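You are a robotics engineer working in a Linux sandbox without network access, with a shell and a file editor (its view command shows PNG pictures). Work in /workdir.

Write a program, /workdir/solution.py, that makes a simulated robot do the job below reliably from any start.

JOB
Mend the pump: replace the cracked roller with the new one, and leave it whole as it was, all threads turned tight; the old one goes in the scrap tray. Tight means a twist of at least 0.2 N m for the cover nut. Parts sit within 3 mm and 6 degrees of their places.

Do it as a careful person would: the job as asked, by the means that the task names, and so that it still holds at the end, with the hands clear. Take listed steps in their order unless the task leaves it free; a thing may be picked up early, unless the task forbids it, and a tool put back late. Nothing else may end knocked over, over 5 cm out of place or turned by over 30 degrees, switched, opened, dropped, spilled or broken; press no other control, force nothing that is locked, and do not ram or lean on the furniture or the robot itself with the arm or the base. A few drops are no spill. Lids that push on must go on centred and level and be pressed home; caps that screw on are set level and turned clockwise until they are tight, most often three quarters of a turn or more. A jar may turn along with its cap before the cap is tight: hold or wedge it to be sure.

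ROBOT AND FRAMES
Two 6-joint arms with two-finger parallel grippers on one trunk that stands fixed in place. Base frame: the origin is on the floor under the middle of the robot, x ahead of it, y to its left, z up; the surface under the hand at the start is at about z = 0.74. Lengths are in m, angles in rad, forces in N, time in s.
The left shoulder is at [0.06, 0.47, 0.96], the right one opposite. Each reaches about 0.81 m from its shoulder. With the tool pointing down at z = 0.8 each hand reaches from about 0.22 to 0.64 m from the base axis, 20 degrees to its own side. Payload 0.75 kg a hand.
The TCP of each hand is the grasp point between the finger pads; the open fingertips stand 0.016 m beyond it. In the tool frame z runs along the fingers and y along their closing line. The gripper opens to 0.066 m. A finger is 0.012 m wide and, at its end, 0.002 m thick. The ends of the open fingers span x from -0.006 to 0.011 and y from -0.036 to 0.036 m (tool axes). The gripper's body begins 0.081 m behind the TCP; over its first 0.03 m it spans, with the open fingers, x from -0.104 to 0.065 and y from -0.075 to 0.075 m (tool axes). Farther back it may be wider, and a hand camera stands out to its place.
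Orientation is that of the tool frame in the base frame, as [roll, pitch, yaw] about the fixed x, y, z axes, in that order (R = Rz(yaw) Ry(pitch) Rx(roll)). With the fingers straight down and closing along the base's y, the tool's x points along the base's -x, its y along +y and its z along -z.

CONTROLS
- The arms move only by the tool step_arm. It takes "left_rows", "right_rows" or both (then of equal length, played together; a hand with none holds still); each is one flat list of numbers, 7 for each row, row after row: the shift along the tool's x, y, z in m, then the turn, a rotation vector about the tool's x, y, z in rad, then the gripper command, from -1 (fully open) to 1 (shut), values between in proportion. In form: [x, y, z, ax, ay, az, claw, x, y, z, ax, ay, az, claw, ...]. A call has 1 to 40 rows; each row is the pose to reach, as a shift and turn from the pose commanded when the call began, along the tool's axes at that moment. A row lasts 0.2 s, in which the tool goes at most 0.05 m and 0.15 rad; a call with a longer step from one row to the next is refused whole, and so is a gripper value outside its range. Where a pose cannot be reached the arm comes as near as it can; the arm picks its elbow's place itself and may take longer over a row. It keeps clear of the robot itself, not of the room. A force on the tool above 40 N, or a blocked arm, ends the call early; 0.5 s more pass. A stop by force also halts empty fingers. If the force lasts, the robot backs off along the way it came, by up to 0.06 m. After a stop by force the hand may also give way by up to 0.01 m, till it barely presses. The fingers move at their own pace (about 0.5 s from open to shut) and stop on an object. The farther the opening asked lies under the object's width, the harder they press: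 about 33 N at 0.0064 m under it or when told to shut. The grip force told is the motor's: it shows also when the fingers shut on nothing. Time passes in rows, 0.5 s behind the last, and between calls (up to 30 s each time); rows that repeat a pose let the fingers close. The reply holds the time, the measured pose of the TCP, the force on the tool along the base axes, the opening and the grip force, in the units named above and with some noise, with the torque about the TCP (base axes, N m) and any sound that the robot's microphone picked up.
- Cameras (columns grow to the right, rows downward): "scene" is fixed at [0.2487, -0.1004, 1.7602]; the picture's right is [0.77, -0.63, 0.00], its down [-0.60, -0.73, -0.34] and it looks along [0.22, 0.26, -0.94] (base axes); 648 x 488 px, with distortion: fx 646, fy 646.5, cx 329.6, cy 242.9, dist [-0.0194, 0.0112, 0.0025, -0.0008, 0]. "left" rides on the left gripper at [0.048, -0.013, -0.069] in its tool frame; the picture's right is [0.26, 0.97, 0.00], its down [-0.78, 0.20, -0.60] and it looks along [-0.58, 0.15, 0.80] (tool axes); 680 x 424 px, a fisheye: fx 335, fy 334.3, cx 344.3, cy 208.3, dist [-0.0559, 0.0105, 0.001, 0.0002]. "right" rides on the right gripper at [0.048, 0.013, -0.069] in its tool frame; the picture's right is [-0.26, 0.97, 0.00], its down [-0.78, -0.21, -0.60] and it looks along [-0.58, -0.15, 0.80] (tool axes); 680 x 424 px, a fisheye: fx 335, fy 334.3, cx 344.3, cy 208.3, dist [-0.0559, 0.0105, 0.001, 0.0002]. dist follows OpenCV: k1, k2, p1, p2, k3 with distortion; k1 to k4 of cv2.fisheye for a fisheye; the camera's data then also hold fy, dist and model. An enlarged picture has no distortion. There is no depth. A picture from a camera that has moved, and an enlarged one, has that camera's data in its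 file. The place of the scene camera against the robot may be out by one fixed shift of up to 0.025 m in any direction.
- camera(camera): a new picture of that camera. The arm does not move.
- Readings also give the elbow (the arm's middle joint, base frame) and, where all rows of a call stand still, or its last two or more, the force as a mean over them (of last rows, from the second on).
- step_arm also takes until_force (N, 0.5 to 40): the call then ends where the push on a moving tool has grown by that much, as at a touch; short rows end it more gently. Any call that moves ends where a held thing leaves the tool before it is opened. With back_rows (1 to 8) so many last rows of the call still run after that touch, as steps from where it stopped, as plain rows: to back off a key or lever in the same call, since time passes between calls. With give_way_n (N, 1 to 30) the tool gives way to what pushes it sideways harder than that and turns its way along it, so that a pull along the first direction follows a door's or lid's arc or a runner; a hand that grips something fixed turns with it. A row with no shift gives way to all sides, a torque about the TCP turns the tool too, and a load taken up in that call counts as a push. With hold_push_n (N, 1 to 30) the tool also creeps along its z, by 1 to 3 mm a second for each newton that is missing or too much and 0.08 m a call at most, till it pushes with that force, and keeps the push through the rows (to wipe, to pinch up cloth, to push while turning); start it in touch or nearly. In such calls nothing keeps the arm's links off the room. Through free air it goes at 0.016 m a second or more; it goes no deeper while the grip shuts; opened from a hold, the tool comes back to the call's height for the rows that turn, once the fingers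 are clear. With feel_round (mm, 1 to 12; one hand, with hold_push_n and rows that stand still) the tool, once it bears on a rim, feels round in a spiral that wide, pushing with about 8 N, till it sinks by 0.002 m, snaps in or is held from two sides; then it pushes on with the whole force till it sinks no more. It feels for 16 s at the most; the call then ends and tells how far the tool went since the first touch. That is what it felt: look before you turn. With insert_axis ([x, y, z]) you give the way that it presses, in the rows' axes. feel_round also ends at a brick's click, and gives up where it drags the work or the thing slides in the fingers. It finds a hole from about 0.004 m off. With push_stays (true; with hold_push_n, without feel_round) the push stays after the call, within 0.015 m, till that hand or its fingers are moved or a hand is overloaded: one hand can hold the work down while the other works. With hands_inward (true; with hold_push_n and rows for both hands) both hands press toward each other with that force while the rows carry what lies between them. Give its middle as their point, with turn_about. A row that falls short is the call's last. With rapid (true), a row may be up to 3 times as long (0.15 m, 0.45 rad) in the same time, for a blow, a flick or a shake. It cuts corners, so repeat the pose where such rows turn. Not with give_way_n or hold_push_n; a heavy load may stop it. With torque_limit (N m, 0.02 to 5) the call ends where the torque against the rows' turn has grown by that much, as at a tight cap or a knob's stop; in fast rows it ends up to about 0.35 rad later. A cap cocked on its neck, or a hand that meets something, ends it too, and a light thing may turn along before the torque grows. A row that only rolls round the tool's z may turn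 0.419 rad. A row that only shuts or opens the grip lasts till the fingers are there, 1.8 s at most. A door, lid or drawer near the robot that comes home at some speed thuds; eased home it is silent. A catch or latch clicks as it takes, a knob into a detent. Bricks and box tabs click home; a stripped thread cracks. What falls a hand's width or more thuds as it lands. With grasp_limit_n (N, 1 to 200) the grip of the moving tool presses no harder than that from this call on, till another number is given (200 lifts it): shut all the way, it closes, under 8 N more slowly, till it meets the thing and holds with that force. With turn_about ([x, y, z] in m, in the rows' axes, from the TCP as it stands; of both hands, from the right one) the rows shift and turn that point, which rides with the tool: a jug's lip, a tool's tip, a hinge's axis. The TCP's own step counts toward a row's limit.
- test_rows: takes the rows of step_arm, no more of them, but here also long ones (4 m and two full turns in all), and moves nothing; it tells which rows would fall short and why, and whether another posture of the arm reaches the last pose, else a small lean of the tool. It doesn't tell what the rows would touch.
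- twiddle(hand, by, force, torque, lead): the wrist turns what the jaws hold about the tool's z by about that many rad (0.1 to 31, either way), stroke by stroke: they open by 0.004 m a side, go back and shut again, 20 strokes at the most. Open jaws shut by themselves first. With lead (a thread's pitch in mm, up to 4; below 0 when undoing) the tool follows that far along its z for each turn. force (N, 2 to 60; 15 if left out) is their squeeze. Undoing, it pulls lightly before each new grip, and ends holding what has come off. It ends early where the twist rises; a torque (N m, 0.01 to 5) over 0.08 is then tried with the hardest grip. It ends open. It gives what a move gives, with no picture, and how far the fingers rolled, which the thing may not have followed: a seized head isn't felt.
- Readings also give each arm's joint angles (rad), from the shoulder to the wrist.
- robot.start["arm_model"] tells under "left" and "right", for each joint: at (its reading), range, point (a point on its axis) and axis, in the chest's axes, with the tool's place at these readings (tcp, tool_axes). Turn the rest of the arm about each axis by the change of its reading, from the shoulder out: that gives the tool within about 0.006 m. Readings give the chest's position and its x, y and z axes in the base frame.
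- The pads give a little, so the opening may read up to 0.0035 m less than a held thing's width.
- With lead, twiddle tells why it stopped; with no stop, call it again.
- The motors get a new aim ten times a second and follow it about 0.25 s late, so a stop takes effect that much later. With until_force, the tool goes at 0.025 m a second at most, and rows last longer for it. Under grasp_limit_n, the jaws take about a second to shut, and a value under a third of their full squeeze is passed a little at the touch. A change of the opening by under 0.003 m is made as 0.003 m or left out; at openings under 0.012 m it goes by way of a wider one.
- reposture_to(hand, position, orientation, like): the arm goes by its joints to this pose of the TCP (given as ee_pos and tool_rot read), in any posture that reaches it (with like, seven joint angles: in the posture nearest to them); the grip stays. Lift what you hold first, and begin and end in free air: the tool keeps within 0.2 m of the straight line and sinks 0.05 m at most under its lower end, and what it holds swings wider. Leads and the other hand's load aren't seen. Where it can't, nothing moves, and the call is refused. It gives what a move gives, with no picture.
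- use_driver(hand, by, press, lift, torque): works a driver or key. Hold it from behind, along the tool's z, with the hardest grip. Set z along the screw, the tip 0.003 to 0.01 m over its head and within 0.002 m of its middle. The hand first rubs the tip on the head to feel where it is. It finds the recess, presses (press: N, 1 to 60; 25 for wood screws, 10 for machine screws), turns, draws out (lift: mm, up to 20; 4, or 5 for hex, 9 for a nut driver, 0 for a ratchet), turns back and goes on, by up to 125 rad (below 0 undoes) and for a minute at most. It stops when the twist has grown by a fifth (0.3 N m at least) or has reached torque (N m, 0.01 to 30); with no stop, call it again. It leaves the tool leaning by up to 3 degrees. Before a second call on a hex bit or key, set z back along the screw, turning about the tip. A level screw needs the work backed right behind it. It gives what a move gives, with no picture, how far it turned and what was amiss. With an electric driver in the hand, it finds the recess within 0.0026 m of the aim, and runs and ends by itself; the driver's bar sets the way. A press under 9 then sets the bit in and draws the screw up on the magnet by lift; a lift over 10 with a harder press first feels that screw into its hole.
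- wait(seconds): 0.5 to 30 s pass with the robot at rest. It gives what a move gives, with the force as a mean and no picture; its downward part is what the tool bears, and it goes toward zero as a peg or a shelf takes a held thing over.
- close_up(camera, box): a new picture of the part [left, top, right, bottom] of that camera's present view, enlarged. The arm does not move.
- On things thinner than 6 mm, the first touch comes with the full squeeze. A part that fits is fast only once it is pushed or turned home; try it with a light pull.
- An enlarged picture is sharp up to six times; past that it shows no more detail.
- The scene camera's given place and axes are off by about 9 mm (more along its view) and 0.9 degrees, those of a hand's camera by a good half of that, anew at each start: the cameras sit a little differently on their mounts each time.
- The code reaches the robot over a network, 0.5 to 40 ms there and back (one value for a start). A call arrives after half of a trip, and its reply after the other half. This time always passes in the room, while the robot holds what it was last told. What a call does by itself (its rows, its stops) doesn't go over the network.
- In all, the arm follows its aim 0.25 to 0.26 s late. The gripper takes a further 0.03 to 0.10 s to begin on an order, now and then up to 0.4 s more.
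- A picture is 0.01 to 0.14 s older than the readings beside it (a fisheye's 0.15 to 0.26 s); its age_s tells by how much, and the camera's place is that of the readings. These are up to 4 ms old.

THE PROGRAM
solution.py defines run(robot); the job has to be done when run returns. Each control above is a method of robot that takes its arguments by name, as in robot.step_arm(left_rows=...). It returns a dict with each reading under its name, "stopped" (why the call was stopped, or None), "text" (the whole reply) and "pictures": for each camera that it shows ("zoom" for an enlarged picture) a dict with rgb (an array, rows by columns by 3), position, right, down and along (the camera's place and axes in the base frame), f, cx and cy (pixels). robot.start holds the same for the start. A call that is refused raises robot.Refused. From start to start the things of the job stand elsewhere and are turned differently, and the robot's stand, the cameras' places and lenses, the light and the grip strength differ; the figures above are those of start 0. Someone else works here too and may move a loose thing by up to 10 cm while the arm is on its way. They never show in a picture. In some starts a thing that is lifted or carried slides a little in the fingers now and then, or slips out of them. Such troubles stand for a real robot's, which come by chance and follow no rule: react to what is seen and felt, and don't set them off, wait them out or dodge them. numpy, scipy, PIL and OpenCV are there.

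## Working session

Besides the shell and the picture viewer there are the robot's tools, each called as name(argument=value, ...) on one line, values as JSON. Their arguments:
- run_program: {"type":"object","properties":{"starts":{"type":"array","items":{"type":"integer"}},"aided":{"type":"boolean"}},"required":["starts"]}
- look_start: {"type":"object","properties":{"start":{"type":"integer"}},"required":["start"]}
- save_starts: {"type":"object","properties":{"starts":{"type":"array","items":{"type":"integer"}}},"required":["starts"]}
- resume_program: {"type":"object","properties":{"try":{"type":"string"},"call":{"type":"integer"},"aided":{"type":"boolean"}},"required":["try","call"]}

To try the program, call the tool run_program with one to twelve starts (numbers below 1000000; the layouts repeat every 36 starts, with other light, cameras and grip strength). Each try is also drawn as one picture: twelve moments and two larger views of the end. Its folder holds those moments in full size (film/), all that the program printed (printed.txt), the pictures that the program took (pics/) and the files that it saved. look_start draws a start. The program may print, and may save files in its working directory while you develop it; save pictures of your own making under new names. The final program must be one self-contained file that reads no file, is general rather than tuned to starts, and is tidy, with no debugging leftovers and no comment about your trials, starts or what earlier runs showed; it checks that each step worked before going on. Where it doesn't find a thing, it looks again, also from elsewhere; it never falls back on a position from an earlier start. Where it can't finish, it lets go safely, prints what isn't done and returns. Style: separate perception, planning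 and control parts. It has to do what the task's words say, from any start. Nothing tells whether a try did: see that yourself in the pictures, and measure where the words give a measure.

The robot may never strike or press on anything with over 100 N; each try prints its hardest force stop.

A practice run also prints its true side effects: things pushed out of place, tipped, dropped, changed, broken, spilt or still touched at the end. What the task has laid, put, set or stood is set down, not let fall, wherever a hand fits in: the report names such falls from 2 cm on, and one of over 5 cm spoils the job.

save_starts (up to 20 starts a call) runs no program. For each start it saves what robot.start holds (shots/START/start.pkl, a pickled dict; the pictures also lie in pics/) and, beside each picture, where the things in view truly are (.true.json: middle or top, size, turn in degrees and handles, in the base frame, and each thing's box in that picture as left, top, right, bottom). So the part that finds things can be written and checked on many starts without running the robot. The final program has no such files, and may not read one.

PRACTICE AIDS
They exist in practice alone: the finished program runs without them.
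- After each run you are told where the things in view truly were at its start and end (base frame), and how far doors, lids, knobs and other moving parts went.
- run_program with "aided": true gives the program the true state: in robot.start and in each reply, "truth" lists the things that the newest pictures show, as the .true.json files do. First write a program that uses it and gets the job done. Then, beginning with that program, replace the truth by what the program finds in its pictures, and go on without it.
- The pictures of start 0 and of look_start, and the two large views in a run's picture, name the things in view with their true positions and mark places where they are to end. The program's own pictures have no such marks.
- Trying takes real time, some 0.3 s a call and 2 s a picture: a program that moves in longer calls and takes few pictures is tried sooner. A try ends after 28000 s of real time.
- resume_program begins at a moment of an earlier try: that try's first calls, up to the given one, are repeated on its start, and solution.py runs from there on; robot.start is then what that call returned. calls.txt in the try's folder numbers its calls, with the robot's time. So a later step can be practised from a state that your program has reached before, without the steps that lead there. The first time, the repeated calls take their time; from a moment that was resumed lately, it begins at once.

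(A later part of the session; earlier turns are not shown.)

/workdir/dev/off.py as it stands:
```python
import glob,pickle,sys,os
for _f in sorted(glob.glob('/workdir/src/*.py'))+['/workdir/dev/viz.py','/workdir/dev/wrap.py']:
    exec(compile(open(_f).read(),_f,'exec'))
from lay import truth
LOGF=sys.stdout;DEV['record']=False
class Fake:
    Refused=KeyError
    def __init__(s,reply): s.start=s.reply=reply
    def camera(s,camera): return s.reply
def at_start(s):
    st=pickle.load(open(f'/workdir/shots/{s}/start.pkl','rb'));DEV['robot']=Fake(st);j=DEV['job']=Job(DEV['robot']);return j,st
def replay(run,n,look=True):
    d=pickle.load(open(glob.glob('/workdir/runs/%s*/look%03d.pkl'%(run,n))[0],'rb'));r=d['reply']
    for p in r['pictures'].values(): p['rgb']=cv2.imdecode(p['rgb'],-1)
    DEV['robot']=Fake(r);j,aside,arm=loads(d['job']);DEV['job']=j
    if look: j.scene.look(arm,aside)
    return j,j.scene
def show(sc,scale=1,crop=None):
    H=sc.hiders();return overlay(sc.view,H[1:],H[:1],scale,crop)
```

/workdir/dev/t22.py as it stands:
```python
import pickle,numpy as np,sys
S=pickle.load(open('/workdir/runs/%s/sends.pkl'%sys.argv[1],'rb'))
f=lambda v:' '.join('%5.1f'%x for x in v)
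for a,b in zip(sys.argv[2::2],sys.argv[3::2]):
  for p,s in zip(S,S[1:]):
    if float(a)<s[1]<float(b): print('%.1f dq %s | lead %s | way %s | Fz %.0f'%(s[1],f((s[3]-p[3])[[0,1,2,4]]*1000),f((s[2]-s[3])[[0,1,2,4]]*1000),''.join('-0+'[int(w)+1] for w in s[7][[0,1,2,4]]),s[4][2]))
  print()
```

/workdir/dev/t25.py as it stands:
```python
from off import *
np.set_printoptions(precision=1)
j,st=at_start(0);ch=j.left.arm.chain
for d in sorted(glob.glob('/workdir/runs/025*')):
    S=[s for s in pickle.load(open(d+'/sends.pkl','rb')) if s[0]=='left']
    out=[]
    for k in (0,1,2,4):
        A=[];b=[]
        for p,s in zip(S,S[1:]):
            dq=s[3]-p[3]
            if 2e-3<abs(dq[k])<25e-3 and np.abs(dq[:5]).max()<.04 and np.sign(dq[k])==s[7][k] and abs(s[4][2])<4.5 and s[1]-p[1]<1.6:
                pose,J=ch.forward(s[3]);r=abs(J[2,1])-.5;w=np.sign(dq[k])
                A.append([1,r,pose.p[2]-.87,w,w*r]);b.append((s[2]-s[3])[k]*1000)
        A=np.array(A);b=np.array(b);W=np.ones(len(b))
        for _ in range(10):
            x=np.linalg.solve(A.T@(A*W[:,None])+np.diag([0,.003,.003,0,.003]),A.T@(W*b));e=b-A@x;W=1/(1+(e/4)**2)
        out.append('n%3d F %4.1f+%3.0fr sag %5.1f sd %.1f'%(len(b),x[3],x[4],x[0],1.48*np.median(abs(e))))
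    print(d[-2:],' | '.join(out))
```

```bash
cd /workdir/dev; python3 t22.py 025_start62 985 1032; python3 t25.py
```

```text
985.4 dq  -0.1  -2.6   1.3  -1.6 | lead -12.7  -1.3  -9.8  15.9 | way --++ | Fz -3
986.3 dq   0.6  -1.8  -0.9  10.1 | lead  -8.3  -0.7  -7.4   8.0 | way +-++ | Fz -3
987.6 dq  -0.6  -0.6   0.4   0.2 | lead  -7.7  -0.2  -7.7   7.8 | way +-++ | Fz -1
989.4 dq  -1.3 -90.3   0.6  89.6 | lead  -7.0   1.0 -22.7  15.8 | way +--+ | Fz -4
991.3 dq  -5.7 -413.1 -260.8 678.3 | lead  -1.4  12.0 -29.4   9.7 | way +--+ | Fz -2
993.0 dq  61.0 361.5 -395.8  46.7 | lead   4.2  22.6 -27.6   7.8 | way ++-+ | Fz -1
994.3 dq   0.2   1.3  -1.7   0.4 | lead   4.0  22.2 -23.2   2.0 | way ++-- | Fz -1
996.6 dq   9.1 100.0 119.9 -235.5 | lead   2.7  17.8  -5.7   3.7 | way +++- | Fz 2
998.0 dq   2.2   9.4  22.8 -20.5 | lead   2.8  18.7  -7.4   2.9 | way +++- | Fz 2
998.9 dq   2.9   6.0  -0.1  -1.4 | lead   0.1  13.6 -15.2   3.7 | way ++-- | Fz 0
999.8 dq  -0.2   0.5  -1.5   1.0 | lead  -5.8 -12.0 -15.2   3.3 | way ---- | Fz -2
1000.7 dq  -4.4 -10.5   0.4  -7.7 | lead  -3.3  -5.7 -16.2  11.3 | way ---- | Fz -2
1001.6 dq   4.4  -0.2  -0.1   8.0 | lead  -1.9  18.0  -7.6   7.1 | way ++++ | Fz 1
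1002.5 dq   0.2   6.9   0.9   1.3 | lead  -8.0  15.2  -8.7   3.5 | way -++- | Fz 1
1003.5 dq  -1.8  -1.1   0.8   0.6 | lead  -8.1  -5.8 -17.7   2.1 | way ---- | Fz -1
1005.1 dq  -3.7   9.9   0.2 -16.8 | lead  -5.3  16.6  -4.1  -5.5 | way -++- | Fz 7
1006.6 dq   0.7  -1.7   5.5  -8.1 | lead  -2.0  28.1  -2.4 -14.4 | way +++- | Fz 19
1007.7 dq  -1.8 -10.0  -2.3  11.5 | lead  -2.4  -4.4 -22.3   7.6 | way +--+ | Fz -2
1009.4 dq   0.1 -13.3 -21.7  34.1 | lead  -0.7  -5.1 -18.8   6.6 | way +--+ | Fz -3
1010.8 dq   3.9   0.1  -0.0   4.1 | lead  -0.8  16.8  -7.9   3.9 | way ++++ | Fz 0
1012.1 dq   1.5  14.5  16.4 -28.3 | lead  -2.3  11.9  -0.6  -1.7 | way +++- | Fz 2
1013.0 dq   1.0  -4.7   6.1  -4.4 | lead  -3.4  -7.2  -2.3   2.0 | way +-+- | Fz -0
1013.9 dq  -4.4  -2.0   2.5  -0.6 | lead  -4.6  -5.3  -3.7   2.8 | way --+- | Fz -0
1014.8 dq   0.2   0.7   5.3  -5.9 | lead   1.2  16.4  -9.6   8.7 | way +++- | Fz 1
1015.7 dq  -0.2   0.5  -1.1   5.6 | lead   2.5  15.5 -18.1   6.7 | way ++-+ | Fz -0
1016.6 dq   0.5  -0.5  -1.3  -0.1 | lead   2.9  16.1 -20.7   6.8 | way ++-+ | Fz -0
1017.6 dq   2.8   1.9  -6.2   3.2 | lead   0.9  14.9 -17.4   3.7 | way ++-+ | Fz 0
1019.1 dq  -1.0   8.1   0.6 -15.3 | lead  -3.6  18.1   0.1  -6.0 | way -++- | Fz 9
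1020.8 dq  -2.9  -3.3   5.6 -12.4 | lead  -0.7  31.2   1.7 -10.7 | way -++- | Fz 19
1021.9 dq  -1.3  -8.5  -5.6  14.1 | lead  -1.9  -6.2 -18.7   5.2 | way ---+ | Fz -3
1023.3 dq   3.0 -12.6  -5.4  28.2 | lead   2.9  -4.0 -23.4  13.7 | way +--+ | Fz -3
1024.6 dq   0.5  15.1  -1.7  -7.5 | lead  -2.7  21.2 -14.1   6.0 | way -++- | Fz 1
1025.5 dq   0.3  12.4  -0.0   1.0 | lead  -4.3  13.1 -13.2   2.2 | way -++- | Fz -1
1026.4 dq  -1.0 -10.1   0.2  -5.5 | lead  -4.8  -2.8 -13.9   5.8 | way --+- | Fz -1
1027.3 dq   0.4   4.1  -0.6  -0.9 | lead  -5.6  15.9 -11.6   5.9 | way -++- | Fz 0
1028.2 dq  -0.6  -0.5  -0.1   0.5 | lead  -5.6  -6.1  -9.4   5.5 | way --+- | Fz -1
1029.2 dq   0.2  -2.6   1.5  -0.7 | lead  -5.7  -4.5  -8.7   6.0 | way --+- | Fz -2
1030.1 dq   0.5   1.3  -0.8   1.1 | lead  -6.1  16.0  -6.6   4.7 | way -++- | Fz 1
1031.6 dq  -1.2   2.6   6.2 -10.8 | lead  -6.2  25.0  -0.7  -8.1 | way -++- | Fz 16

37 n 52 F  1.4+ -6r sag  -1.3 sd 1.7 | n 77 F 13.8+ 11r sag -13.6 sd 2.7 | n 94 F  4.0+-11r sag   3.3 sd 4.6 | n101 F -0.4+-26r sag  -2.2 sd 4.3
38 n 31 F  1.4+ -6r sag  -1.1 sd 1.3 | n 64 F 12.7+  3r sag -12.0 sd 3.2 | n 97 F  3.9+-24r sag   4.7 sd 4.4 | n117 F  0.3+ -1r sag  -3.4 sd 3.8
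41 n 59 F  1.7+ -6r sag   1.2 sd 2.2 | n103 F 13.1+ 19r sag -12.5 sd 2.8 | n115 F  4.6+-15r sag   5.8 sd 4.4 | n129 F  1.4+  9r sag  -7.0 sd 4.2
42 n 14 F  1.1+-12r sag  -1.2 sd 1.1 | n 37 F 12.3+ -4r sag  -9.7 sd 1.9 | n 54 F  3.5+-23r sag   2.0 sd 3.2 | n 54 F  1.4+ -1r sag  -2.3 sd 3.0
44 n 83 F  2.1+ -4r sag  -0.5 sd 1.7 | n170 F 13.8+-18r sag  -9.6 sd 5.5 | n244 F  3.8+-43r sag   3.6 sd 8.3 | n246 F -0.2+-20r sag  -4.6 sd 4.7
47 n 16 F  2.5+ -9r sag   1.2 sd 1.5 | n 26 F 12.9+ 44r sag -11.4 sd 2.6 | n 32 F  3.8+ -2r sag   4.5 sd 3.5 | n 28 F -0.1+ 11r sag  -4.9 sd 2.4
54 n 58 F  1.5+ -5r sag  -1.1 sd 1.8 | n 96 F 14.4+  0r sag -13.2 sd 3.6 | n145 F  5.1+-31r sag  11.4 sd 7.4 | n137 F  1.1+ -7r sag  -8.2 sd 4.8
60 n 52 F  1.6+ -9r sag  -0.0 sd 2.5 | n 85 F 12.6+  3r sag -10.4 sd 5.6 | n151 F  3.2+-13r sag   4.4 sd 5.3 | n150 F -0.8+-18r sag  -3.2 sd 5.3
62 n 57 F  2.2+ -0r sag   1.1 sd 2.1 | n 83 F 13.6+ 12r sag -12.1 sd 4.2 | n 88 F  5.4+ 16r sag   2.9 sd 4.1 | n107 F  0.9+ -5r sag  -6.6 sd 4.1
64 n 23 F  2.5+ -2r sag   0.6 sd 2.4 | n 21 F 10.5+-16r sag  -9.6 sd 2.4 | n 44 F  7.4+ 36r sag   7.6 sd 3.5 | n 33 F  0.4+ -0r sag  -4.5 sd 3.4
70 n 39 F  1.5+ 13r sag  -1.0 sd 2.2 | n 60 F 14.3+ 15r sag  -9.5 sd 3.3 | n110 F  3.9+ -3r sag   2.8 sd 4.3 | n104 F  0.8+ -6r sag  -2.7 sd 5.0
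71 n  9 F  5.5+  0r sag   4.5 sd 11.1 | n 13 F 13.3+  3r sag  -7.0 sd 1.8 | n 13 F  3.9+-15r sag  -2.9 sd 4.5 | n 11 F -0.4+-10r sag   2.4 sd 2.4
```

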